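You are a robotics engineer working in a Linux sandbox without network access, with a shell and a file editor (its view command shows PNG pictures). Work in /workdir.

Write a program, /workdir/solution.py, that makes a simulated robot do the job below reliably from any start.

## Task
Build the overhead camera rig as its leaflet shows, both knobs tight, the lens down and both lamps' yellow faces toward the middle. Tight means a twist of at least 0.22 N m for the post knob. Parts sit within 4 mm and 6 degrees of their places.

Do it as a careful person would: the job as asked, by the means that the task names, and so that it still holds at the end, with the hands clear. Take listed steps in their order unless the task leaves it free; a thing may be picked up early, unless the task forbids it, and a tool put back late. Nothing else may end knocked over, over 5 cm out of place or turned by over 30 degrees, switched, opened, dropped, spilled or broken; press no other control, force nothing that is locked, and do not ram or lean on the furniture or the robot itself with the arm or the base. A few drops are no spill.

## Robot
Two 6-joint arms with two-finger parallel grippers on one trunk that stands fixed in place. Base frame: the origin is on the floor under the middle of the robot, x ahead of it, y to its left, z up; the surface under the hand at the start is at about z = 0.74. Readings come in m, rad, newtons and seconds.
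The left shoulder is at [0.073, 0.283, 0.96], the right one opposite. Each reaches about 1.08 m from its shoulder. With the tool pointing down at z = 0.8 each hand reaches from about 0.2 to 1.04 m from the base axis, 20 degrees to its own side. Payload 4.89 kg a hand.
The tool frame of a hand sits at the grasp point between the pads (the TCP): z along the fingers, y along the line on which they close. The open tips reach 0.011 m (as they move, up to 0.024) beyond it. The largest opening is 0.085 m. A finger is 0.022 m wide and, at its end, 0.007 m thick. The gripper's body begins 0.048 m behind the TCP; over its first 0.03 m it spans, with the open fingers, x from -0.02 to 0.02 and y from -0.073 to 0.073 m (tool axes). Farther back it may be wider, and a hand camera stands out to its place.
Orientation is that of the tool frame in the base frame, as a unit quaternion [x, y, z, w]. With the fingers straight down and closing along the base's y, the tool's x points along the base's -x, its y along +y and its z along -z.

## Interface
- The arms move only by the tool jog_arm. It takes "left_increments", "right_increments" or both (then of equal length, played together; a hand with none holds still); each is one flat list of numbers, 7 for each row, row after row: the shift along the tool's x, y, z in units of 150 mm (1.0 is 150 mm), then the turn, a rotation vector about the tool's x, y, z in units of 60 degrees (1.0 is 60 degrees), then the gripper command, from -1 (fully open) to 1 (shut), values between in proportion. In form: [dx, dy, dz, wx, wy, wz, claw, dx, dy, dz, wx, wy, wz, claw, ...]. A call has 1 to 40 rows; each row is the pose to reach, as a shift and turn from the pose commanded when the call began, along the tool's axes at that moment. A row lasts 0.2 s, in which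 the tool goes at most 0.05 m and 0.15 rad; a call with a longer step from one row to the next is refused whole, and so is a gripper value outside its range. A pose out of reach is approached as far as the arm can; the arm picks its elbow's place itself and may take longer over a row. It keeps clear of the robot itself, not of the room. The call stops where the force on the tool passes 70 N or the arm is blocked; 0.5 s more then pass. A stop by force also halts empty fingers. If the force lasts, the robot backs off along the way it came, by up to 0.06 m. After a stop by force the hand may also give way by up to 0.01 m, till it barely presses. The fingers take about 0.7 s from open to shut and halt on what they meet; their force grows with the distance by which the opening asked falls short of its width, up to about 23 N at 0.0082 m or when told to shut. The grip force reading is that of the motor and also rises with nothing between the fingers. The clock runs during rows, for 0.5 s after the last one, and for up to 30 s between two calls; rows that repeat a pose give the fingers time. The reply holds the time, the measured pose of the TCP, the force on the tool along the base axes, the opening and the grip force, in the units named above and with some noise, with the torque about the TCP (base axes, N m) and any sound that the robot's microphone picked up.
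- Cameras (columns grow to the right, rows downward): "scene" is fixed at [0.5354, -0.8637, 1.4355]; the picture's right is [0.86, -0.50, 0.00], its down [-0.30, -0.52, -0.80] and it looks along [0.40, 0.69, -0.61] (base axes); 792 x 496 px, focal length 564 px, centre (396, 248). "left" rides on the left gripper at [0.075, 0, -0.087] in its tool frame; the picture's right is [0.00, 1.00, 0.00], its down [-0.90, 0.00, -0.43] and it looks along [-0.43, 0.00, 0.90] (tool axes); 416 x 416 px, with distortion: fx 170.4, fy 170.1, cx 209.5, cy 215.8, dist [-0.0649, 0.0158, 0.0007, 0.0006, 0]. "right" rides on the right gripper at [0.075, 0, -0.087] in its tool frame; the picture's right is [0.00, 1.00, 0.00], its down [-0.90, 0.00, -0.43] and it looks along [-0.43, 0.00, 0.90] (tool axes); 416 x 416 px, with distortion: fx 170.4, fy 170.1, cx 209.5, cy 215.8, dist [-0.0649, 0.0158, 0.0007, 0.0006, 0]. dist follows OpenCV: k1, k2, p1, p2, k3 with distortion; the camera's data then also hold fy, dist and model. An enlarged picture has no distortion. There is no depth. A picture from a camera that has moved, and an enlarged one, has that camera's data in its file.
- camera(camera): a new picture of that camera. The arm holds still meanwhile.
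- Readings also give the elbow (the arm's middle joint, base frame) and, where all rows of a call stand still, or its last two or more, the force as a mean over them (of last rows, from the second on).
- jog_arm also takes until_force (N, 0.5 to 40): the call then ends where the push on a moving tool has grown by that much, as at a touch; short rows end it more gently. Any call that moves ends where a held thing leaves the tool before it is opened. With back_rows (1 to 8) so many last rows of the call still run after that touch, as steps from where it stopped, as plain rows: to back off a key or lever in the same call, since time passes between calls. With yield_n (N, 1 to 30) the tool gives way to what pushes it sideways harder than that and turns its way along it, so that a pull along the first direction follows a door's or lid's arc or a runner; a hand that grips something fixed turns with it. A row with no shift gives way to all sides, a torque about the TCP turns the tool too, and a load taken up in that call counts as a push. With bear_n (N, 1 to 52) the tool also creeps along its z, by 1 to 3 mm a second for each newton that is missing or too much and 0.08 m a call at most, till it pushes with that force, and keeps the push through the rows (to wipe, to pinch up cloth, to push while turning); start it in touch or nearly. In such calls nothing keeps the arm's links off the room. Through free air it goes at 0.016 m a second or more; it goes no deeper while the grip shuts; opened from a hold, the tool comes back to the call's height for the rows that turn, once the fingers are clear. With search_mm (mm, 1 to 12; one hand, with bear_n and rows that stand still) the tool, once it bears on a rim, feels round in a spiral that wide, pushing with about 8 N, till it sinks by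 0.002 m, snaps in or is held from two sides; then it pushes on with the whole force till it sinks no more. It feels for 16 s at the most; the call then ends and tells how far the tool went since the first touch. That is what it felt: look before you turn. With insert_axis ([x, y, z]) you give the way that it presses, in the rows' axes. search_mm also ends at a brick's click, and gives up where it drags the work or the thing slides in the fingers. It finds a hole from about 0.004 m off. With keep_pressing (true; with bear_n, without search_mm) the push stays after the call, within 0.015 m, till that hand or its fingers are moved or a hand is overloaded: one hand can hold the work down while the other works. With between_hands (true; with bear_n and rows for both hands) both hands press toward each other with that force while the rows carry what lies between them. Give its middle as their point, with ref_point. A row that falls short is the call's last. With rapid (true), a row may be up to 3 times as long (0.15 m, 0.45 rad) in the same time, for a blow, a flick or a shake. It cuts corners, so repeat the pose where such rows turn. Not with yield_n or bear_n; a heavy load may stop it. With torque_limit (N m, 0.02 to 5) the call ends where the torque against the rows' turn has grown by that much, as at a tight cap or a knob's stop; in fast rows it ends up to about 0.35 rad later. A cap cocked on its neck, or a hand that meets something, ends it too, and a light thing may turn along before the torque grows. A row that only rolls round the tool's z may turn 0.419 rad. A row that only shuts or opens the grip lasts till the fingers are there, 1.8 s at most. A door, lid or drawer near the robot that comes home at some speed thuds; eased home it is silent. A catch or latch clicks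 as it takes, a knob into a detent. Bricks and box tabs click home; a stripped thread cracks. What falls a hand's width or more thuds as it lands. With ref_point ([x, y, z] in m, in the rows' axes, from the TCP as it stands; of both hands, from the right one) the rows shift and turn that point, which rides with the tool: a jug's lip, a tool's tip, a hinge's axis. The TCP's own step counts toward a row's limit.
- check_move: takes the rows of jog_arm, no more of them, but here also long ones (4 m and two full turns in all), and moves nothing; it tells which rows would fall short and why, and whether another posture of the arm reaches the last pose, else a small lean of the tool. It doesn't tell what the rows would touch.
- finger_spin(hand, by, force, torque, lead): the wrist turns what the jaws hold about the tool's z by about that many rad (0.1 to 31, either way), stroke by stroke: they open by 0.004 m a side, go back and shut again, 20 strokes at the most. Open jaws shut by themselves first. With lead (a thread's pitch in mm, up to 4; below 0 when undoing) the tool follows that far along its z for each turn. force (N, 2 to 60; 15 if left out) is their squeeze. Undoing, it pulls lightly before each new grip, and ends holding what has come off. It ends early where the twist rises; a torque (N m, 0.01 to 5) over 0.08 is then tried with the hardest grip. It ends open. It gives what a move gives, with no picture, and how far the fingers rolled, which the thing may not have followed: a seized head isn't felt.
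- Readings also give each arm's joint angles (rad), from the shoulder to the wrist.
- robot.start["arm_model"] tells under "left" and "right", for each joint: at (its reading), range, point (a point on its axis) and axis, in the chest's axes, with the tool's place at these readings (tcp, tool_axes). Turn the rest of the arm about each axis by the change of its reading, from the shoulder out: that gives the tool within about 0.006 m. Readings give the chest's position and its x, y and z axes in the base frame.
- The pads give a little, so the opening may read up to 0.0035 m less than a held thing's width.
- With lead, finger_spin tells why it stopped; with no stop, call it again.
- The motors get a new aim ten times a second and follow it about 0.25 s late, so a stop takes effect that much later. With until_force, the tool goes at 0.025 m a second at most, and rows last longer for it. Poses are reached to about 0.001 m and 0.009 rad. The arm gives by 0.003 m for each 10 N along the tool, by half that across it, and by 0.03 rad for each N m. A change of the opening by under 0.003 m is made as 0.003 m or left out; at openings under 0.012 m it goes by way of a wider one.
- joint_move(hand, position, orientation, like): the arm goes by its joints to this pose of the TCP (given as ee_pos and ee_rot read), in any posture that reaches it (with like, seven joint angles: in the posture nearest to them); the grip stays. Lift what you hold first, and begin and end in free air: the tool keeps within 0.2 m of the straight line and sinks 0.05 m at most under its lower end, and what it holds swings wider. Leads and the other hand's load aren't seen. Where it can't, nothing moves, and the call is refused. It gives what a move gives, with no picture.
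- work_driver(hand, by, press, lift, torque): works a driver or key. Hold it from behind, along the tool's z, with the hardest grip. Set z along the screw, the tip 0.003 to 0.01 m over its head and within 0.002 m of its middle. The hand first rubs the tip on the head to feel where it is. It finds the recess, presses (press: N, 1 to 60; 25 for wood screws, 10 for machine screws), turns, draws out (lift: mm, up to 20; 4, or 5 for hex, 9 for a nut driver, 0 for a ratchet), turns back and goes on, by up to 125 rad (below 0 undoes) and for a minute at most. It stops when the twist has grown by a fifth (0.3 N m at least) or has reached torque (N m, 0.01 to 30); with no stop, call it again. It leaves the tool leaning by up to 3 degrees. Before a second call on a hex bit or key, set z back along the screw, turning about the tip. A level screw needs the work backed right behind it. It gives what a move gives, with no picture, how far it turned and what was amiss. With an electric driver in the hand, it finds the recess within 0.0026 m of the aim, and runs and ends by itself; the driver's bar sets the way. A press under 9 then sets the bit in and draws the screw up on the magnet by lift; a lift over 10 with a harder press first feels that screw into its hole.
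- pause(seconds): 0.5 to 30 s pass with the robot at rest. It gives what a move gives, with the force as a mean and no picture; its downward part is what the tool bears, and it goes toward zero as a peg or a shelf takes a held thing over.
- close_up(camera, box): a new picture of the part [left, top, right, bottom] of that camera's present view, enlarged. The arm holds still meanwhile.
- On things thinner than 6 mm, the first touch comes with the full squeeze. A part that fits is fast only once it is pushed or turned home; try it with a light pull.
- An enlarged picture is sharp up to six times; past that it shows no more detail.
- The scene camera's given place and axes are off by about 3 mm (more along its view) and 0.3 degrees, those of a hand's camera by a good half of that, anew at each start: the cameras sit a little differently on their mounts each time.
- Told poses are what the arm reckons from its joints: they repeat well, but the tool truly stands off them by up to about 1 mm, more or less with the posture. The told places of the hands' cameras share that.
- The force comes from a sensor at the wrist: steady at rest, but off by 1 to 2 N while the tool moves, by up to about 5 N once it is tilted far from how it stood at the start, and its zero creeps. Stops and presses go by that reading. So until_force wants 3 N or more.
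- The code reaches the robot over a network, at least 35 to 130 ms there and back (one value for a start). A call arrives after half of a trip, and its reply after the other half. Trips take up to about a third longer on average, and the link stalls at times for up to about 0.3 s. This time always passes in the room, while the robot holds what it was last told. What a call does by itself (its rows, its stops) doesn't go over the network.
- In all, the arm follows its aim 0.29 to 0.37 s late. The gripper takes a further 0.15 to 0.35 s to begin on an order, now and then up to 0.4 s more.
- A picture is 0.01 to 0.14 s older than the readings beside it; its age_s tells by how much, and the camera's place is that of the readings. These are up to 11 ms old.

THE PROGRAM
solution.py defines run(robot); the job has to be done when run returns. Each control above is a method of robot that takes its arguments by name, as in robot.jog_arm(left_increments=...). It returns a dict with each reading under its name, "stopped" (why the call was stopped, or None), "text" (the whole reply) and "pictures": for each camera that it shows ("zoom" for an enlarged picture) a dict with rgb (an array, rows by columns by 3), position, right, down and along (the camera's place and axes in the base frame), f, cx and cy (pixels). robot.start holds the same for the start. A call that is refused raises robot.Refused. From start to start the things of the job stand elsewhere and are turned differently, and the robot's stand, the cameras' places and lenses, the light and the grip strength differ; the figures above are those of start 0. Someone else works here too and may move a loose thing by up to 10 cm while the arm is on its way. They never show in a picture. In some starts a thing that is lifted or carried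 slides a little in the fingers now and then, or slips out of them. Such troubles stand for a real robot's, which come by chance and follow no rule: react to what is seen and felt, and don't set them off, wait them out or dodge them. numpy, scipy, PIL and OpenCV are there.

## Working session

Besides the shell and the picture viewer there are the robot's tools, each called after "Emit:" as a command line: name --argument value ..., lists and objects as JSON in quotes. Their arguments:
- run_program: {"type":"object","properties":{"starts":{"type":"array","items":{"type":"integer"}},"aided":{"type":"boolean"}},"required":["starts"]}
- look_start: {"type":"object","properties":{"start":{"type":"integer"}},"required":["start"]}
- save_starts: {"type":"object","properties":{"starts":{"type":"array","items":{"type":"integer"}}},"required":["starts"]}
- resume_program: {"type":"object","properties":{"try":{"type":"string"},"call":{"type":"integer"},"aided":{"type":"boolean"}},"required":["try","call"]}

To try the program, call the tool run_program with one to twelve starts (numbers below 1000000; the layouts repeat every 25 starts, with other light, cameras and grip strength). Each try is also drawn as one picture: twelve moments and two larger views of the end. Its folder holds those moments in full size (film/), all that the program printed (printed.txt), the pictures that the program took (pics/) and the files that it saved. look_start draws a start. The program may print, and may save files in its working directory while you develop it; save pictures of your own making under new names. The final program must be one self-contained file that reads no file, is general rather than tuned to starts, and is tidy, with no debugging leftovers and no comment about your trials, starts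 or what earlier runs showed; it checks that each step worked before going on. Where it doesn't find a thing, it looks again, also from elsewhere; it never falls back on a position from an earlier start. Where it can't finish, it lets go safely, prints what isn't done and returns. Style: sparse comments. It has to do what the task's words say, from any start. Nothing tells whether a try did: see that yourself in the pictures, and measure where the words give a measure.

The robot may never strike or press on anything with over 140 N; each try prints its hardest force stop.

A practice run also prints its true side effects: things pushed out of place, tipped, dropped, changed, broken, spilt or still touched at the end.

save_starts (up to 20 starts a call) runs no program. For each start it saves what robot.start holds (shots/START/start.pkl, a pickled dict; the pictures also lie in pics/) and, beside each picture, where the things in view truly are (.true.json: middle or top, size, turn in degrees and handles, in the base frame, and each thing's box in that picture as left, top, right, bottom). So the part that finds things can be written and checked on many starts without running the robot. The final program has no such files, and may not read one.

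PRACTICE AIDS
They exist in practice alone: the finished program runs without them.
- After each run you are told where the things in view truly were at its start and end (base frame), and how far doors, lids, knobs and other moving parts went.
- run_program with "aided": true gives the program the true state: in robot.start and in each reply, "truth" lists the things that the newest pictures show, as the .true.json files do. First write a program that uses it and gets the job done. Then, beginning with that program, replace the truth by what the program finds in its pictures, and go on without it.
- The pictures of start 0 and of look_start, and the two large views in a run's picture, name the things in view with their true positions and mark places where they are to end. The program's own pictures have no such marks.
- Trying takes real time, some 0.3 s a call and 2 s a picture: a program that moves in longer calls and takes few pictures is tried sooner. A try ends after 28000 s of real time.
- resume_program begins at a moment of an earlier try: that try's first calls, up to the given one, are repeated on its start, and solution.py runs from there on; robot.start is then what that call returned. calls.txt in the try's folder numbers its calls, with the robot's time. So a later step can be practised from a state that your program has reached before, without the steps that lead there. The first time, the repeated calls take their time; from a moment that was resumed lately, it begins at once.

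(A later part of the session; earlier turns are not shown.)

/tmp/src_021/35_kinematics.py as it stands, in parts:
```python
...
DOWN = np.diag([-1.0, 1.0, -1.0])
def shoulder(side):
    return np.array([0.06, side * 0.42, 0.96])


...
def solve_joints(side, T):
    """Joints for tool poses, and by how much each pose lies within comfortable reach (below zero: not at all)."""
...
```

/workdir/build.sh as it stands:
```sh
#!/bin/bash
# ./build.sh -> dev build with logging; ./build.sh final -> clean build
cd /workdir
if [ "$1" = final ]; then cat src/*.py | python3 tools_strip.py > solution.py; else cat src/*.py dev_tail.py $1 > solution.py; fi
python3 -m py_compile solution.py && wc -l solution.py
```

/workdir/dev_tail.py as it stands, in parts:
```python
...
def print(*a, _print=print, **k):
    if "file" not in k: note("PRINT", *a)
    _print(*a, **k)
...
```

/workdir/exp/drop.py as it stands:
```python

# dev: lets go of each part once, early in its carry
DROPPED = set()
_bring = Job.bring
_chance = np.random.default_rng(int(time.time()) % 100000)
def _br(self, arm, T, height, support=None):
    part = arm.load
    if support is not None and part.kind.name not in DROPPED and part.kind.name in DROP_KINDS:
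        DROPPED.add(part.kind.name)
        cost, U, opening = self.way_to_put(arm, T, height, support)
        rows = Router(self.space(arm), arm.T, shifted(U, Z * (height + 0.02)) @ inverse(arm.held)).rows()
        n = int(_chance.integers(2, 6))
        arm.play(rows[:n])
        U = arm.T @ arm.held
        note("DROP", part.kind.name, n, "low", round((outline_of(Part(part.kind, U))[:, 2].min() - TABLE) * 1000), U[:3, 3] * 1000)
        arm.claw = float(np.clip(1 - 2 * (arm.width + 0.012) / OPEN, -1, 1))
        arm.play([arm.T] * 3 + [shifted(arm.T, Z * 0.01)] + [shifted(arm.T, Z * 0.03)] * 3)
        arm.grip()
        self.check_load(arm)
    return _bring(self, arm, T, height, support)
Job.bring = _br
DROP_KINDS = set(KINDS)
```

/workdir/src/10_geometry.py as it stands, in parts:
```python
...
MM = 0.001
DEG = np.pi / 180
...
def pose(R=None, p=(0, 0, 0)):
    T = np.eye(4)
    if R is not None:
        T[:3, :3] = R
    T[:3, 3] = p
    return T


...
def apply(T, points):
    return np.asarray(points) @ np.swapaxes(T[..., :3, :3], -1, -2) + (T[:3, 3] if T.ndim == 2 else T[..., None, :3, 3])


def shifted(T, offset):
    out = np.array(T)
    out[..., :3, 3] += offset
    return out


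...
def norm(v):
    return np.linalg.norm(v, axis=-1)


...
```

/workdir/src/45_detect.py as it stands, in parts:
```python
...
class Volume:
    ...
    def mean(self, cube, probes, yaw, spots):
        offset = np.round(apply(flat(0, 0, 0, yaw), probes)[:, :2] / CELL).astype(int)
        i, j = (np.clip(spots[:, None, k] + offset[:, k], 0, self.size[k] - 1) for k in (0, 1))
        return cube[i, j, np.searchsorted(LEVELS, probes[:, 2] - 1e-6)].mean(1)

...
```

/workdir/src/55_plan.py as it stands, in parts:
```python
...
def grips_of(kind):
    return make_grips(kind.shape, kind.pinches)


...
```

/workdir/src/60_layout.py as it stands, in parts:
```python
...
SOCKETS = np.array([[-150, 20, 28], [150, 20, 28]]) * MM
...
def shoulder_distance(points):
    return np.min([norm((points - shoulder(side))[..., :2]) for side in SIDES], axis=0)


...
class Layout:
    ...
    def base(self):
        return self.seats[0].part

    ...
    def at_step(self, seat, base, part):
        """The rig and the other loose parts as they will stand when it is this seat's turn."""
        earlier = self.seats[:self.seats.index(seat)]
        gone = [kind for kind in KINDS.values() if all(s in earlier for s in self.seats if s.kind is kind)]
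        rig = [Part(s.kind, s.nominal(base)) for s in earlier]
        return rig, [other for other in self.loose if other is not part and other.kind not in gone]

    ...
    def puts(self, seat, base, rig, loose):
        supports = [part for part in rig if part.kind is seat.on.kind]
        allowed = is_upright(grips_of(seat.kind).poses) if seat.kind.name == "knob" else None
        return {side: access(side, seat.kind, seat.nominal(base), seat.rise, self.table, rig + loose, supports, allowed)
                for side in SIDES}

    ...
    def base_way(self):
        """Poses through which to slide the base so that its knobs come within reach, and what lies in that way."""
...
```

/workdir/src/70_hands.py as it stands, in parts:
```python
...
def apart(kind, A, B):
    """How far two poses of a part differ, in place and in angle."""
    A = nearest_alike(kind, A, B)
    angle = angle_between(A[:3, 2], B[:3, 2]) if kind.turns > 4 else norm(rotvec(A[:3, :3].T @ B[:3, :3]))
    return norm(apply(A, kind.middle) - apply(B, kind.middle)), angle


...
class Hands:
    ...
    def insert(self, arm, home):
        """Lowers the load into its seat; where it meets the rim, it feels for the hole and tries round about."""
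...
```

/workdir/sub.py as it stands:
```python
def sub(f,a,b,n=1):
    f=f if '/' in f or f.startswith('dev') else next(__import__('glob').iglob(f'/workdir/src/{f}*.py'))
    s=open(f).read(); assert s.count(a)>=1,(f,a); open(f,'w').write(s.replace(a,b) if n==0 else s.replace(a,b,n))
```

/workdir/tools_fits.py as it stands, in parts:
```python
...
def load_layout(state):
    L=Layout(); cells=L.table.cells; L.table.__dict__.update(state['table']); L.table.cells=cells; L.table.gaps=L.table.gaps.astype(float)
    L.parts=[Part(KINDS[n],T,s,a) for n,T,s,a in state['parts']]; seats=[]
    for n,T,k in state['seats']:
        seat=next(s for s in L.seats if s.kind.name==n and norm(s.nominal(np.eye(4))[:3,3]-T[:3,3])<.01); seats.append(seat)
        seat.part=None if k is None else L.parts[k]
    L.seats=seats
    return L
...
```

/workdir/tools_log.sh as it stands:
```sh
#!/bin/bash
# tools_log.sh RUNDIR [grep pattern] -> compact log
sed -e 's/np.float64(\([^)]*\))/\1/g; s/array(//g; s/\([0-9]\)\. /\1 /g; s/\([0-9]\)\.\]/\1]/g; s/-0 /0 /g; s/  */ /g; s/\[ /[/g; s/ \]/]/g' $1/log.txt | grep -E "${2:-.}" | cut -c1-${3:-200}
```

View /tmp/a.png

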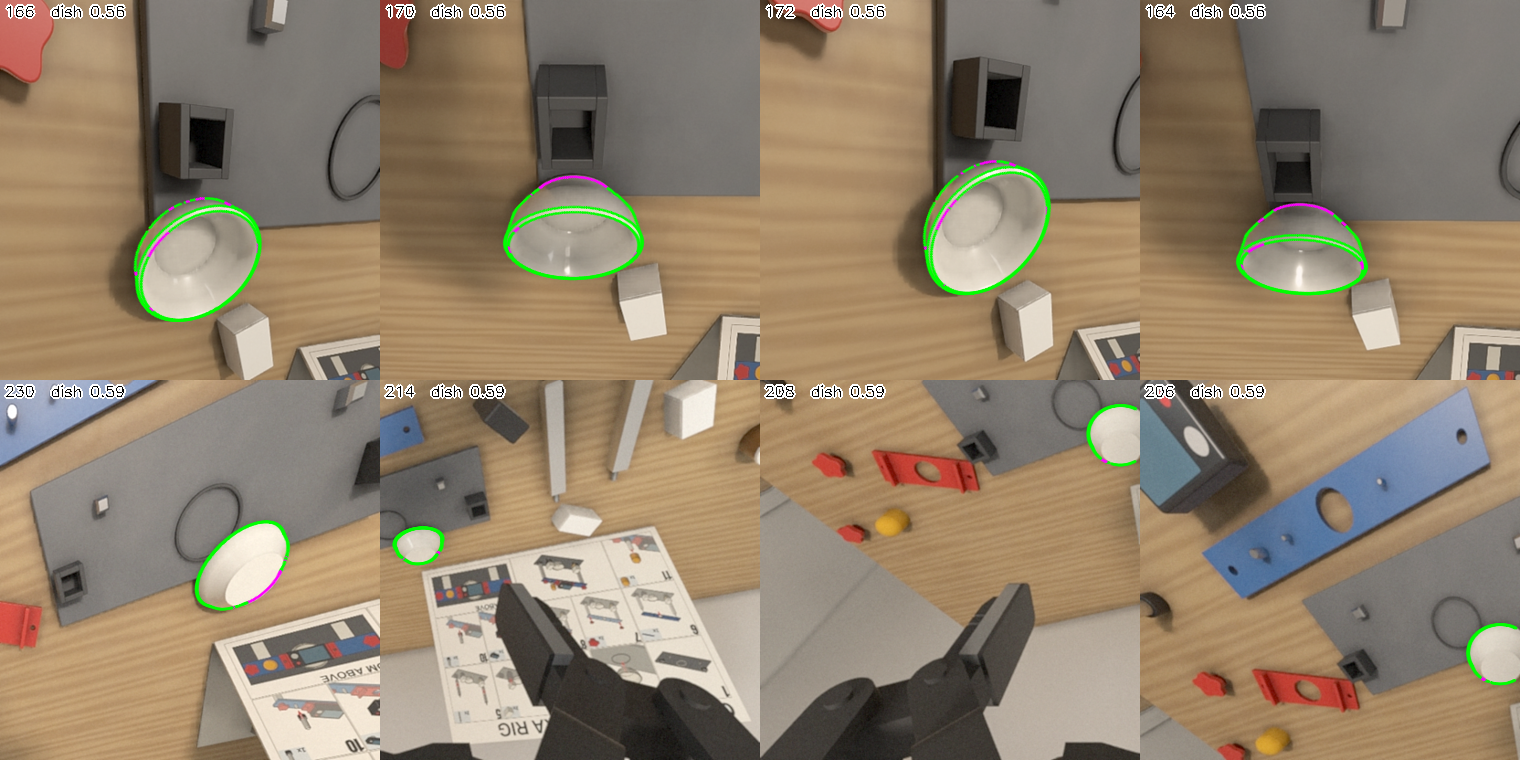

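```bash
cd /workdir && cat > tools_strip.py <<'EOF'
import re, sys
drop = re.compile(r'\s*(note\(|off = step\(|if not isinstance\(trouble, Trouble\): note)')
sys.stdout.write("".join(l for l in sys.stdin if not drop.match(l)))
EOF
./build.sh final && cp solution.py /tmp/final.py && grep -nE "note|step\(" /tmp/final.py; python3 -m pyflakes /tmp/final.py 2>&1 | head; awk 'length>130' /tmp/final.py | wc -l; ./build.sh
```

```text
2256 solution.py
1505:    def at_step(self, seat, base, part):
1527:        rig, loose = self.at_step(seat, base, part)
1551:        takes = self.takes(part, part.T, sum(self.at_step(seat, self.base.T, part), []))
1581:        rig, loose = self.at_step(seat, base, part)
python3.13: No module named pyflakes
6
2363 solution.py
```

Emit:
run_program --starts '[22,23,24,35,36]'

```text
start 22: the program ran to its end; ended at 1380 s after 630 calls; force stops 0; side effects: none; picture: runs/027_start22/film.png
truly, at the start (base frame, m): rig base middle [0.822, -0.153, 0.76], turned -91.0 degrees; prop dish middle [1.03, -0.212, 0.756], turned 179.0 degrees; cross bar middle [0.697, -0.097, 0.754], turned -90.0 degrees; square post middle [0.755, 0.316, 0.75], turned -113.0 degrees; camera cradle middle [0.925, -0.449, 0.75], turned -10.0 degrees; pocket camera middle [0.714, -0.411, 0.766], turned -103.0 degrees; diffuser hood middle [0.929, 0.079, 0.756], turned -24.0 degrees; microphone middle [0.722, -0.507, 0.773], turned -117.0 degrees; video lamp middle [0.945, 0.221, 0.781], turned -35.0 degrees; microphone windscreen middle [0.811, -0.521, 0.761], turned 106.0 degrees; diffuser hood middle [0.963, -0.042, 0.756], turned -115.0 degrees; square post middle [0.785, 0.175, 0.75], turned -81.0 degrees; video lamp middle [0.639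, 0.133, 0.781], turned -150.0 degrees; post knob middle [0.623, -0.561, 0.75], turned 151.0 degrees; post knob middle [0.634, -0.428, 0.75], turned -63.0 degrees; chili relish pot middle [0.677, 0.46, 0.758], turned -90.0 degrees
truly, at the end (base frame, m): rig base middle [0.792, -0.16, 0.76], turned -90.0 degrees; prop dish middle [0.813, -0.16, 0.768], turned -122.0 degrees; cross bar middle [0.812, -0.161, 0.936], turned -90.0 degrees; square post middle [0.813, -0.01, 0.848], turned -92.0 degrees; camera cradle middle [0.812, -0.161, 0.942], turned 90.0 degrees; pocket camera middle [0.812, -0.161, 0.944], turned -90.0 degrees; diffuser hood middle [0.757, -0.055, 0.82], turned 0.0 degrees; microphone middle [0.812, -0.26, 0.965], turned -103.0 degrees; video lamp middle [0.758, -0.055, 0.793], turned 0.0 degrees; microphone windscreen middle [0.812, -0.26, 0.993], turned 122.0 degrees; diffuser hood middle [0.758, -0.264, 0.82], turned 180.0 degrees; square post middle [0.812, -0.31, 0.848], turned -93.0 degrees; video lamp middle [0.757, -0.264, 0.793], turned 180.0 degrees; post knob middle [0.812, -0.31, 0.942], turned 96.0 degrees; post knob middle [0.813, -0.01, 0.942], turned -47.0 degrees; artichoke fritter middle [0.677, 0.63, 0.758], turned -73.0 degrees
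The rig is built.

start 23: the program ran to its end; ended at 1505 s after 677 calls; force stops 0; side effects: none; picture: runs/027_start23/film.png
truly, at the start (base frame, m): rig base middle [0.917, -0.077, 0.76], turned 93.0 degrees; prop dish middle [1.035, -0.332, 0.756], turned 17.0 degrees; cross bar middle [0.78, -0.121, 0.754], turned -87.0 degrees; square post middle [0.82, 0.276, 0.75], turned -88.0 degrees; camera cradle middle [0.702, -0.512, 0.75], turned 76.0 degrees; pocket camera middle [0.696, -0.339, 0.766], turned -98.0 degrees; diffuser hood middle [0.916, 0.337, 0.756], turned 99.0 degrees; microphone middle [0.938, -0.527, 0.773], turned -9.0 degrees; video lamp middle [0.732, 0.176, 0.781], turned 5.0 degrees; microphone windscreen middle [0.87, -0.547, 0.761], turned 49.0 degrees; diffuser hood middle [0.835, 0.156, 0.756], turned -165.0 degrees; square post middle [0.855, 0.222, 0.75], turned -90.0 degrees; video lamp middle [0.694, 0.101, 0.781], turned 71.0 degrees; post knob middle [0.912, -0.357, 0.75], turned -102.0 degrees; post knob middle [0.836, -0.425, 0.75], turned 32.0 degrees; chili relish pot middle [0.727, 0.46, 0.758], turned -90.0 degrees
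truly, at the end (base frame, m): rig base middle [0.881, -0.06, 0.76], turned 96.0 degrees; prop dish middle [0.861, -0.062, 0.768], turned 83.0 degrees; cross bar middle [0.862, -0.063, 0.936], turned 96.0 degrees; square post middle [0.845, 0.087, 0.848], turned -86.0 degrees; camera cradle middle [0.861, -0.063, 0.942], turned 96.0 degrees; pocket camera middle [0.861, -0.063, 0.944], turned 96.0 degrees; diffuser hood middle [0.905, 0.047, 0.82], turned -174.0 degrees; microphone middle [0.85, 0.036, 0.965], turned 27.0 degrees; video lamp middle [0.904, 0.047, 0.793], turned 6.0 degrees; microphone windscreen middle [0.851, 0.036, 0.993], turned 87.0 degrees; diffuser hood middle [0.927, -0.161, 0.82], turned -174.0 degrees; square post middle [0.877, -0.211, 0.848], turned -86.0 degrees; video lamp middle [0.927, -0.161, 0.793], turned -174.0 degrees; post knob middle [0.845, 0.087, 0.942], turned -78.0 degrees; post knob middle [0.877, -0.211, 0.942], turned -4.0 degrees; artichoke fritter middle [0.727, 0.63, 0.758], turned -73.0 degrees
The rig is built.

start 24: the program ran to its end; ended at 1506 s after 724 calls; force stops 0; side effects: none; picture: runs/027_start24/film.png
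truly, at the start (base frame, m): rig base middle [0.856, -0.036, 0.76], turned -97.0 degrees; prop dish middle [1.009, -0.283, 0.756], turned 94.0 degrees; cross bar middle [0.704, -0.101, 0.754], turned -91.0 degrees; square post middle [0.742, 0.351, 0.75], turned -87.0 degrees; camera cradle middle [0.872, -0.367, 0.75], turned 172.0 degrees; pocket camera middle [0.726, -0.47, 0.766], turned 97.0 degrees; diffuser hood middle [0.826, 0.204, 0.756], turned -141.0 degrees; microphone middle [0.646, -0.187, 0.773], turned 103.0 degrees; video lamp middle [0.925, 0.174, 0.781], turned 0.0 degrees; microphone windscreen middle [0.68, -0.346, 0.761], turned -65.0 degrees; diffuser hood middle [0.719, 0.18, 0.756], turned 65.0 degrees; square post middle [0.798, 0.287, 0.75], turned -86.0 degrees; video lamp middle [0.855, 0.425, 0.781], turned -90.0 degrees; post knob middle [1.036, -0.113, 0.75], turned -27.0 degrees; post knob middle [1.006, -0.378, 0.75], turned 146.0 degrees; chili relish pot middle [0.677, 0.51, 0.758], turned -90.0 degrees
truly, at the end (base frame, m): rig base middle [0.831, -0.038, 0.76], turned -91.0 degrees; prop dish middle [0.851, -0.038, 0.768], turned 154.0 degrees; cross bar middle [0.851, -0.038, 0.936], turned -91.0 degrees; square post middle [0.848, -0.188, 0.848], turned -93.0 degrees; camera cradle middle [0.851, -0.038, 0.942], turned -90.0 degrees; pocket camera middle [0.851, -0.037, 0.944], turned -91.0 degrees; diffuser hood middle [0.796, 0.067, 0.82], turned 179.0 degrees; microphone middle [0.849, -0.138, 0.965], turned 102.0 degrees; video lamp middle [0.797, 0.067, 0.793], turned -1.0 degrees; microphone windscreen middle [0.85, -0.138, 0.993], turned -49.0 degrees; diffuser hood middle [0.794, -0.143, 0.82], turned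 -2.0 degrees; square post middle [0.853, 0.111, 0.848], turned -93.0 degrees; video lamp middle [0.794, -0.143, 0.793], turned 178.0 degrees; post knob middle [0.853, 0.111, 0.942], turned -49.0 degrees; post knob middle [0.848, -0.188, 0.942], turned 176.0 degrees; artichoke fritter middle [0.677, 0.61, 0.758], turned -114.0 degrees
Trouble: the knob is not where it was
The rig is built.

start 35: the program ran to its end; ended at 1592 s after 735 calls; force stops 0; side effects: none; picture: runs/027_start35/film.png
truly, at the start (base frame, m): rig base middle [0.858, -0.068, 0.76], turned -91.0 degrees; prop dish middle [0.806, -0.315, 0.756], turned -171.0 degrees; cross bar middle [0.715, -0.043, 0.754], turned -90.0 degrees; square post middle [0.719, 0.36, 0.75], turned -100.0 degrees; camera cradle middle [1.032, -0.143, 0.75], turned -36.0 degrees; pocket camera middle [0.671, -0.341, 0.766], turned -49.0 degrees; diffuser hood middle [0.88, 0.299, 0.756], turned 86.0 degrees; microphone middle [1.014, -0.37, 0.773], turned -95.0 degrees; video lamp middle [0.922, 0.176, 0.781], turned -27.0 degrees; microphone windscreen middle [0.953, -0.496, 0.761], turned 130.0 degrees; diffuser hood middle [0.739, 0.187, 0.756], turned 160.0 degrees; square post middle [0.746, 0.28, 0.75], turned -83.0 degrees; video lamp middle [0.646, -0.104, 0.781], turned 82.0 degrees; post knob middle [0.924, -0.339, 0.75], turned 14.0 degrees; post knob middle [0.732, -0.463, 0.75], turned -113.0 degrees; chili relish pot middle [0.677, 0.51, 0.758], turned -90.0 degrees
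truly, at the end (base frame, m): rig base middle [0.83, -0.059, 0.76], turned -90.0 degrees; prop dish middle [0.852, -0.059, 0.768], turned -142.0 degrees; cross bar middle [0.85, -0.059, 0.936], turned -90.0 degrees; square post middle [0.851, 0.091, 0.848], turned -92.0 degrees; camera cradle middle [0.85, -0.059, 0.942], turned -90.0 degrees; pocket camera middle [0.85, -0.059, 0.944], turned -90.0 degrees; diffuser hood middle [0.795, 0.047, 0.82], turned 0.0 degrees; microphone middle [0.85, -0.159, 0.965], turned -81.0 degrees; video lamp middle [0.796, 0.046, 0.793], turned 0.0 degrees; microphone windscreen middle [0.851, -0.159, 0.993], turned 159.0 degrees; diffuser hood middle [0.796, -0.164, 0.82], turned 179.0 degrees; square post middle [0.85, -0.209, 0.848], turned -92.0 degrees; video lamp middle [0.795, -0.164, 0.793], turned 179.0 degrees; post knob middle [0.85, -0.209, 0.942], turned 29.0 degrees; post knob middle [0.851, 0.091, 0.942], turned -46.0 degrees; artichoke fritter middle [0.677, 0.61, 0.758], turned -114.0 degrees
The rig is built.

start 36: the program ran to its end; ended at 1697 s after 810 calls; force stops 0; side effects: none; picture: runs/027_start36/film.png
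truly, at the start (base frame, m): rig base middle [1.008, -0.102, 0.76], turned 179.0 degrees; prop dish middle [0.965, -0.277, 0.756], turned -164.0 degrees; cross bar middle [0.708, -0.035, 0.754], turned -80.0 degrees; square post middle [0.806, 0.37, 0.75], turned -91.0 degrees; camera cradle middle [0.787, -0.305, 0.75], turned -90.0 degrees; pocket camera middle [0.689, -0.293, 0.766], turned 48.0 degrees; diffuser hood middle [0.907, 0.226, 0.756], turned 69.0 degrees; microphone middle [0.668, -0.393, 0.773], turned 64.0 degrees; video lamp middle [0.668, 0.255, 0.781], turned -161.0 degrees; microphone windscreen middle [0.891, -0.388, 0.761], turned 122.0 degrees; diffuser hood middle [0.884, 0.089, 0.756], turned -85.0 degrees; square post middle [0.858, 0.292, 0.75], turned -94.0 degrees; video lamp middle [0.937, 0.426, 0.781], turned -125.0 degrees; post knob middle [0.865, -0.235, 0.75], turned -48.0 degrees; post knob middle [1.067, -0.255, 0.75], turned 81.0 degrees; chili relish pot middle [0.677, 0.56, 0.758], turned -90.0 degrees
truly, at the end (base frame, m): rig base middle [0.76, 0.05, 0.76], turned 97.0 degrees; prop dish middle [0.741, 0.048, 0.768], turned -128.0 degrees; cross bar middle [0.74, 0.048, 0.936], turned 97.0 degrees; square post middle [0.757, -0.101, 0.848], turned -85.0 degrees; camera cradle middle [0.74, 0.048, 0.942], turned -83.0 degrees; pocket camera middle [0.74, 0.047, 0.944], turned 97.0 degrees; diffuser hood middle [0.783, 0.158, 0.82], turned 7.0 degrees; microphone middle [0.728, 0.147, 0.965], turned 115.0 degrees; video lamp middle [0.806, -0.051, 0.793], turned -173.0 degrees; microphone windscreen middle [0.729, 0.147, 0.993], turned 159.0 degrees; diffuser hood middle [0.807, -0.051, 0.82], turned 7.0 degrees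; square post middle [0.723, 0.197, 0.848], turned -86.0 degrees; video lamp middle [0.783, 0.158, 0.793], turned 7.0 degrees; post knob middle [0.757, -0.102, 0.942], turned -68.0 degrees; post knob middle [0.723, 0.197, 0.942], turned 68.0 degrees; chili relish pot middle [0.677, 0.56, 0.758], turned -90.0 degrees
Trouble: the base does not come to its place
The rig is built.
```

```bash
cd /workdir; ./tools_log.sh runs/027_start36 '^\[([0-9][0-9]|1[0-9][0-9]|2[0-9][0-9]|3[0-2][0-9])\]' 170 | grep -vE "load|last|VERIFY|probe" | head -80; for s in 22 23 24 35 36; do echo "== $s"; ./tools_log.sh runs/027_start$s 'PRINT|STAGE|CLEAR|BLOCKER|FETCH|TEXT|hook|search|push|gone|found \[|rough|aside|cpu' 150; done
```

```text
[48] found 15
[48] BLOCKER bar
[54] loose bar [0.54, 0.51] [1.1 -2.3 2.4 0 0 -4.4]
[61] grip right 0.0499 0.05 [-0.5 -0.2 0.7 -2.9 3.5 -2.7]
[68] set down 0.0003 [0.2 -0.7 -3.8]
[75] loose bar [0.8, 0.63] [0.7 0.3 0.1 0 0 5.9]
[82] fixed base 0.62 1452 [-1.4 -1 3.4 -1 -4.7 1.4] [0 0.1 0.1]
[89] dragged None [[13 , -1.3, -0.6])]
[93] base 0.56 [837.8 -102.3 739.4] 179.1009
[100] fixed base 0.62 1511 [-1.3 -0.4 1.7 -3.2 -4 -3.6] [0 0.1 0.1]
[107] dragged None [[15.4, -0.2, 0.3])]
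[111] base 0.5 [836.2 -103.3 738.1] 178.7261
[118] fixed base 0.66 1484 [-1.3 0 2.6 -1.8 -4.2 2.4] [0 0.1 0.1]
[126] dragged None [[11.8, -1.9, -0.2])]
[130] base 0.5 [834.7 -103.1 738.2] 178.7325
[137] fixed base 0.65 1485 [-1.4 -0.1 2.7 -2.1 -4.3 1.9] [0 0.1 0.1]
[144] dragged None [[14.1, -1.6, -0.4])]
[148] base 0.47 [834.3 -103.4 738.2] 178.7394
[155] fixed base 0.6 1485 [-1 0.2 2.4 -1.2 -5 1.6] [0 0.1 0.1]
[163] dragged None [[12 , -4.5, 0.5])]
[167] base 0.5 [834.2 -103.4 738.4] 178.6376
[167] PRINT Trouble: the base does not come to its place
[220] fixed base 0.62 1171 [-0.3 1.6 1 0.8 -3.6 6.1] [0.1 0.1 0.2]
[233] fixed base 0.66 1087 [-1.2 0.7 2.1 2 -2.9 2.7] [0.1 0 0.1]
[244] dragged None [[2.8, -6.4, -1.1]), [5 , 0.3, 2.7])]
[252] base 0.47 [799.3 -29.1 739.6] 138.1746
[260] fixed base 0.62 1469 [-1.7 1.4 -0.5 -3.6 -4 4.6] [0.1 0.1 0.1]
[276] fixed base 0.76 1080 [-2.8 -0.3 0.5 0.8 -4.6 1.8] [0.1 0 0.1]
[284] dragged None [[-2.3, -0.4, -0.9]), [3.8, -9.6, -0.7])]
[292] base 0.51 [760.6 49.9 739.1] 96.7329
[292] FETCH knob 1.2281
[299] loose knob [0.34] [-2.1 -1.4 2.9 0 0 12.3]
[306] grip right 0.0381 0.0384 [-0.5 -0.3 0 -2 2 -1.2]
[313] set down 0.0009 [0.7 -1.2 2.1]
[320] loose knob [0.39] [0.6 -0.7 0.1 0 0 -11.6]
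[320] MOUNT dish 0.14 -1 lean [16, 16] t 516.8
[326] fixed base 0.56 965 [-0.7 -0.4 2.6 -4.5 1.2 0] [0 0.1 0.1]
== 22
[48] BLOCKER bar
[290] STAGE post 1.5365
[630] PRINT The rig is built.
[630] cpu 60.2872 rss 323
== 23
[48] BLOCKER bar
[244] hook 22.1
[245] push -0.2 False
[286] STAGE post 1.5065
[431] STAGE knob 1.0987
[677] PRINT The rig is built.
[677] cpu 59.8613 rss 320
== 24
[84] FETCH knob 0.7142
[111] FETCH knob 1.3007
[117] PRINT Trouble: the knob is not where it was
[163] rough [('knob', 0.56, [989 , -136.1, 750.7]), [0., -0., 1]))]
[169] found [('knob', 0.55, [987.3, -134.1, 750.3]), [-0., -0., 1]))]
[169] FETCH knob 0.8112
[357] hook 21.1
[358] push -0.9 False
[468] STAGE knob 0.9072
[724] PRINT The rig is built.
[724] cpu 83.8547 rss 287
== 35
[48] BLOCKER bar
[110] FETCH cradle 3.1937
[342] search [-3.8 0.5 2.9 6.4 5.1 6.3]
[409] search [-3.5 0.4 2.1 -17.4 -21 -9.8]
[492] STAGE knob 1.7474
[735] PRINT The rig is built.
[735] cpu 62.8327 rss 327
== 36
[48] BLOCKER bar
[167] PRINT Trouble: the base does not come to its place
[292] FETCH knob 1.2281
[810] PRINT The rig is built.
[810] cpu 80.9098 rss 356
```

```bash
cd /workdir && cat > /tmp/t8.py <<'EOF'
import sys; sys.path.insert(0,'/workdir')
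from tools_fits import *
for d in np.arange(.84,.9,.005):
    out=[]
    for z in (0.942+0.012,0.942+0.03,0.942+0.05):
        T=pose(DOWN,shoulder(1)*[1,1,0]+[d*np.cos(.3),-d*np.sin(.3),z]); out.append(solve_joints(1,T)[1]*1000)
    print(round(d,3),np.array(out))
EOF
python3 /tmp/t8.py; cat > /tmp/e4.py <<'EOF'
from sub import sub
sub('80','''        for _ in range(5):
            shift, turn = apart(layout.base.kind, layout.base.T, goal)
            if shift < 5 * MM and turn < 1.5 * DEG:
                return
''','''        for slack in np.linspace(1, 2.5, 6):
            shift, turn = apart(layout.base.kind, layout.base.T, goal)
            if shift < 5 * MM * slack and turn < 1.5 * DEG * slack:
                return
''')
EOF
PYTHONPATH=. python3 /tmp/e4.py; ./build.sh
```

```text
0.84 [37.52 31.79 24.98]
0.845 [32.7  27.   20.24]
0.85 [27.88 22.22 15.49]
0.855 [23.05 17.43 10.74]
0.86 [18.23 12.63  5.99]
0.865 [13.4   7.84  1.23]
0.87 [ 8.57  3.04 -3.52]
0.875 [ 3.73 -1.76 -8.29]
0.88 [ -1.1   -6.56 -13.05]
0.885 [ -5.94 -11.37 -17.82]
0.89 [-10.78 -16.18 -22.59]
0.895 [-15.62 -20.99 -27.36]
0.9 [-20.47 -25.8  -32.14]
2363 solution.py
```

```bash
cd /workdir && sed -n 1,54p src/35_kinematics.py; cat > /tmp/t9.py <<'EOF'
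import sys; sys.path.insert(0,'/workdir')
from tools_fits import *
np.set_printoptions(precision=3)
for f in sorted(glob.glob('runs/02[67]_start*')):
    D=pickle.load(open(f+'/fits.pkl','rb')); S=D['states'][max(D['states'])]; L=load_layout(S); k=apply(L.base.T,SOCKETS)
    print(f[5:],shoulder_distance(k),shoulder_distance(k.mean(0)).round(3),end=' | ')
EOF
python3 /tmp/t9.py; grep -h "MOUNT knob" runs/02[67]_start*/log.txt | awk '{printf "%s ",$4}'
```

```text
# ---------------------------------------------------------------- the arm's build
# Joints: heading, shoulder, elbow, then the tool's pitch, sideways lean and roll.

UPPER, FORE, OFFSET, WRIST, TOOL = 0.425, 0.392, 0.134, 0.1, 0.242
LONGEST = 0.804
OPEN = 0.085
DOWN = np.diag([-1.0, 1.0, -1.0])


def shoulder(side):
    return np.array([0.06, side * 0.42, 0.96])


def heading_axes(heading):
    c, s = np.cos(heading), np.sin(heading)
    return np.stack([c, s, 0 * c], axis=-1), np.stack([-s, c, 0 * c], axis=-1)


def solve_joints(side, T):
    """Joints for tool poses, and by how much each pose lies within comfortable reach (below zero: not at all)."""
    x, z = T[..., :3, 0], T[..., :3, 2]
    wrist = T[..., :3, 3] - TOOL * z - shoulder(side)
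    out = np.sqrt(np.maximum(wrist[..., 0] ** 2 + wrist[..., 1] ** 2 - OFFSET ** 2, 1e-6))
    heading = np.arctan2(wrist[..., 1], wrist[..., 0]) + side * np.arctan2(OFFSET, out)
    ahead, left = heading_axes(heading)
    lean = np.arcsin(np.clip(np.sum(z * left, axis=-1), -1, 1))
    pitch = np.arctan2(np.sum(z * ahead, axis=-1), -z[..., 2])
    back = -np.cos(pitch)[..., None] * ahead - np.sin(pitch)[..., None] * Z
    roll = np.arctan2(np.sum(x * np.cross(z, back), axis=-1), np.sum(x * back, axis=-1))
    far, high = out - WRIST * np.cos(pitch), wrist[..., 2] - WRIST * np.sin(pitch)
    span = np.hypot(far, high)
    elbow = np.arccos(np.clip((span ** 2 - UPPER ** 2 - FORE ** 2) / (2 * UPPER * FORE), -1, 1))
    lift = np.arctan2(far, high) - np.arctan2(FORE * np.sin(elbow), UPPER + FORE * np.cos(elbow))
    spare = np.min([LONGEST - span, span - 0.25, far - 0.1, 0.2 * (168 * DEG - np.abs(roll)),
                    0.2 * (65 * DEG - np.abs(lean)), 0.2 * (pitch + 70 * DEG), 0.2 * (100 * DEG - pitch)], axis=0)
    return np.stack([heading, lift, elbow, pitch, lean, roll], axis=-1), spare


def forward(side, q):
    """Tool poses, and balls that cover the links behind the gripper."""
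    ahead, left = heading_axes(q[..., 0])
    _, lift, elbow, pitch, lean, roll = np.moveaxis(q[..., None], -2, 0)
    first = shoulder(side) + UPPER * (np.sin(lift) * ahead + np.cos(lift) * Z)
    second = first + FORE * (np.sin(lift + elbow) * ahead + np.cos(lift + elbow) * Z)
    link = np.cos(pitch) * ahead + np.sin(pitch) * Z
    z = np.cos(lean) * (np.sin(pitch) * ahead - np.cos(pitch) * Z) + np.sin(lean) * left
    x = -np.cos(roll) * link - np.sin(roll) * np.cross(z, link)
    third = second - side * OFFSET * left
    wrist = third + WRIST * link
    T = np.zeros(q.shape[:-1] + (4, 4))
    T[..., :3, :] = np.stack([x, np.cross(z, x), z, wrist + TOOL * z], axis=-1)
    T[..., 3, 3] = 1
026_start25 [0.835 0.839] 0.878 | 026_start26 [0.854 0.827] 0.858 | 026_start27 [0.835 0.793] 0.821 | 026_start28 [0.856 0.841] 0.874 | 026_start29 [0.856 0.813] 0.841 | 026_start30 [0.849 0.823] 0.877 | 026_start31 [0.854 0.84 ] 0.872 | 026_start32 [0.852 0.832] 0.863 | 026_start33 [0.85  0.824] 0.879 | 026_start34 [0.859 0.819] 0.87 | 027_start22 [0.857 0.76 ] 0.796 | 027_start23 [0.843 0.854] 0.878 | 027_start24 [0.852 0.821] 0.878 | 027_start35 [0.857 0.818] 0.869 | 027_start36 [0.768 0.7  ] 0.776 | 0.13 0.13 0.34 0.13 0.13 0.13 0.45 0.16 0.36 0.14 0.28 0.13 0.34 0.15 0.41 0.16 0.28 0.13 0.55 0.17 0.38 0.14 0.53 0.18 0.31 0.13 0.54 0.13 0.14 0.11 
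```

```bash
cd /workdir && cat > /tmp/t9.py <<'EOF'
import sys; sys.path.insert(0,'/workdir')
from tools_fits import *
np.set_printoptions(precision=3)
D=pickle.load(open('runs/026_start34/fits.pkl','rb')); S=D['states'][max(D['states'])]; L=load_layout(S)
for dx in np.arange(-.006,.03,.003):
    B=shifted(L.base.T,X*dx); k=apply(B,SOCKETS); out=[]
    for seat in L.seats:
        if seat.kind.name in('knob','camera','cradle','windscreen','post'):
            rig,loose=L.at_step(seat,B,None); puts=L.puts(seat,B,rig,[])
            out.append(f"{seat.kind.name[:4]} {min((p.costs+grips_of(seat.kind).costs).min() for p in puts.values()):.2f}")
    print(shoulder_distance(k),shoulder_distance(k.mean(0)).round(3),*out)
EOF
python3 /tmp/t9.py
```

```text
[0.854 0.814] 0.864 post 0.19 post 0.20 knob 0.33 knob 0.13 crad 0.08 came 0.14 wind 0.02
[0.857 0.817] 0.867 post 0.19 post 0.20 knob 0.37 knob 0.13 crad 0.10 came 0.15 wind 0.02
[0.859 0.819] 0.87 post 0.19 post 0.20 knob 0.41 knob 0.13 crad 0.14 came 0.15 wind 0.02
[0.862 0.822] 0.872 post 0.19 post 0.20 knob inf knob 0.13 crad 0.18 came 0.15 wind 0.02
[0.865 0.825] 0.875 post 0.19 post 0.20 knob inf knob 0.13 crad 0.20 came 0.15 wind 0.02
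[0.868 0.828] 0.878 post 0.19 post 0.20 knob inf knob 0.13 crad 0.20 came 0.15 wind 0.02
[0.87  0.831] 0.881 post 0.19 post 0.20 knob inf knob 0.13 crad 0.20 came 0.18 wind 0.02
[0.873 0.834] 0.883 post 0.19 post 0.20 knob inf knob 0.13 crad 0.20 came 0.22 wind 0.02
[0.876 0.837] 0.886 post 0.19 post 0.20 knob inf knob 0.13 crad 0.20 came 0.26 wind 0.02
[0.879 0.84 ] 0.889 post 0.19 post 0.20 knob inf knob 0.14 crad 0.23 came 0.28 wind 0.02
[0.882 0.843] 0.892 post 0.19 post 0.20 knob inf knob 0.18 crad 0.27 came 0.28 wind 0.02
[0.884 0.846] 0.894 post 0.19 post 0.20 knob inf knob 0.22 crad 0.31 came 0.28 wind 0.02
```

```bash
cd /workdir && cat > /tmp/t10.py <<'EOF'
import sys; sys.path.insert(0,'/workdir')
from tools_fits import *
np.set_printoptions(precision=3)
for f in sorted(glob.glob('runs/02[67]_start*')):
    D=pickle.load(open(f+'/fits.pkl','rb')); S=next(S for c,S in sorted(D['states'].items()) if len(S['parts'])>=14); L=load_layout(S)
    L.seats[0].part=next(p for p in L.parts if p.kind.name=='base')
    pulled,goal,way,blockers=L.base_way(); k=apply(goal,SOCKETS)
    print(f[9:],shoulder_distance(k).max().round(3),round(norm(goal[:3,3]-L.base.T[:3,3])*1000),[b.kind.name for b in blockers],end=' | ')
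print()
EOF
python3 /tmp/t10.py; cat > /tmp/e5.py <<'EOF'
from sub import sub
sub('60','''        goals = goals[(shoulder_distance(knobs).max(1) < 0.857) & (shoulder_distance(knobs.mean(1)) < 0.88)]
''','''        goals = goals[(shoulder_distance(knobs).max(1) < 0.853) & (shoulder_distance(knobs.mean(1)) < 0.88)]
''')
sub('60','''                options.append((len(blockers) + 4 * travel + tight, pulled, goal, way, blockers))''',
'''                strain = 50 * max(0.0, shoulder_distance(apply(goal, SOCKETS)).max() - 0.845)
                options.append((len(blockers) + 4 * travel + tight + strain, pulled, goal, way, blockers))''')
sub('55','''    q, spare = solve_joints(side, stops)
''','''    q, spare = solve_joints(side, stops)
    spare[:, 1:3] += [2 * MM, 4 * MM]
''')
EOF
PYTHONPATH=. python3 /tmp/e5.py; python3 /tmp/t10.py; python3 /tmp/t9.py | head -8
```

```text
start25 0.854 37 ['bar'] | start26 0.854 0 [] | start27 0.835 95 ['bar'] | start28 0.856 0 [] | start29 0.853 54 ['bar'] | start30 0.849 0 [] | start31 0.854 0 [] | start32 0.852 0 [] | start33 0.85 0 [] | start34 0.856 30 ['bar'] | start22 0.855 34 ['bar'] | start23 0.856 38 ['bar'] | start24 0.852 0 [] | start35 0.856 31 ['bar'] | start36 0.77 278 ['bar'] | 
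start25 0.845 47 ['bar'] | start26 0.844 11 [] | start27 0.835 95 ['bar'] | start28 0.845 11 [] | start29 0.844 62 ['bar'] | start30 0.849 0 [] | start31 0.845 10 [] | start32 0.852 0 [] | start33 0.85 0 [] | start34 0.843 44 ['bar'] | start22 0.841 49 ['bar'] | start23 0.842 58 ['bar'] | start24 0.852 0 [] | start35 0.843 44 ['bar'] | start36 0.77 278 ['bar'] | 
[0.854 0.814] 0.864 post 0.19 post 0.20 knob 0.27 knob 0.13 crad 0.08 came 0.14 wind 0.02
[0.857 0.817] 0.867 post 0.19 post 0.20 knob 0.31 knob 0.13 crad 0.08 came 0.15 wind 0.02
[0.859 0.819] 0.87 post 0.19 post 0.20 knob 0.35 knob 0.13 crad 0.09 came 0.15 wind 0.02
[0.862 0.822] 0.872 post 0.19 post 0.20 knob 0.39 knob 0.13 crad 0.13 came 0.15 wind 0.02
[0.865 0.825] 0.875 post 0.19 post 0.20 knob inf knob 0.13 crad 0.17 came 0.15 wind 0.02
[0.868 0.828] 0.878 post 0.19 post 0.20 knob inf knob 0.13 crad 0.20 came 0.15 wind 0.02
[0.87  0.831] 0.881 post 0.19 post 0.20 knob inf knob 0.13 crad 0.20 came 0.18 wind 0.02
[0.873 0.834] 0.883 post 0.19 post 0.20 knob inf knob 0.13 crad 0.20 came 0.22 wind 0.02
```

```bash
cd /workdir && cp -r src versions/src_028 && sed -i 's/_chance.integers(2, 6)/_chance.integers(2, 5)/' exp/drop.py && ./build.sh exp/drop.py
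```

```text
2387 solution.py
```

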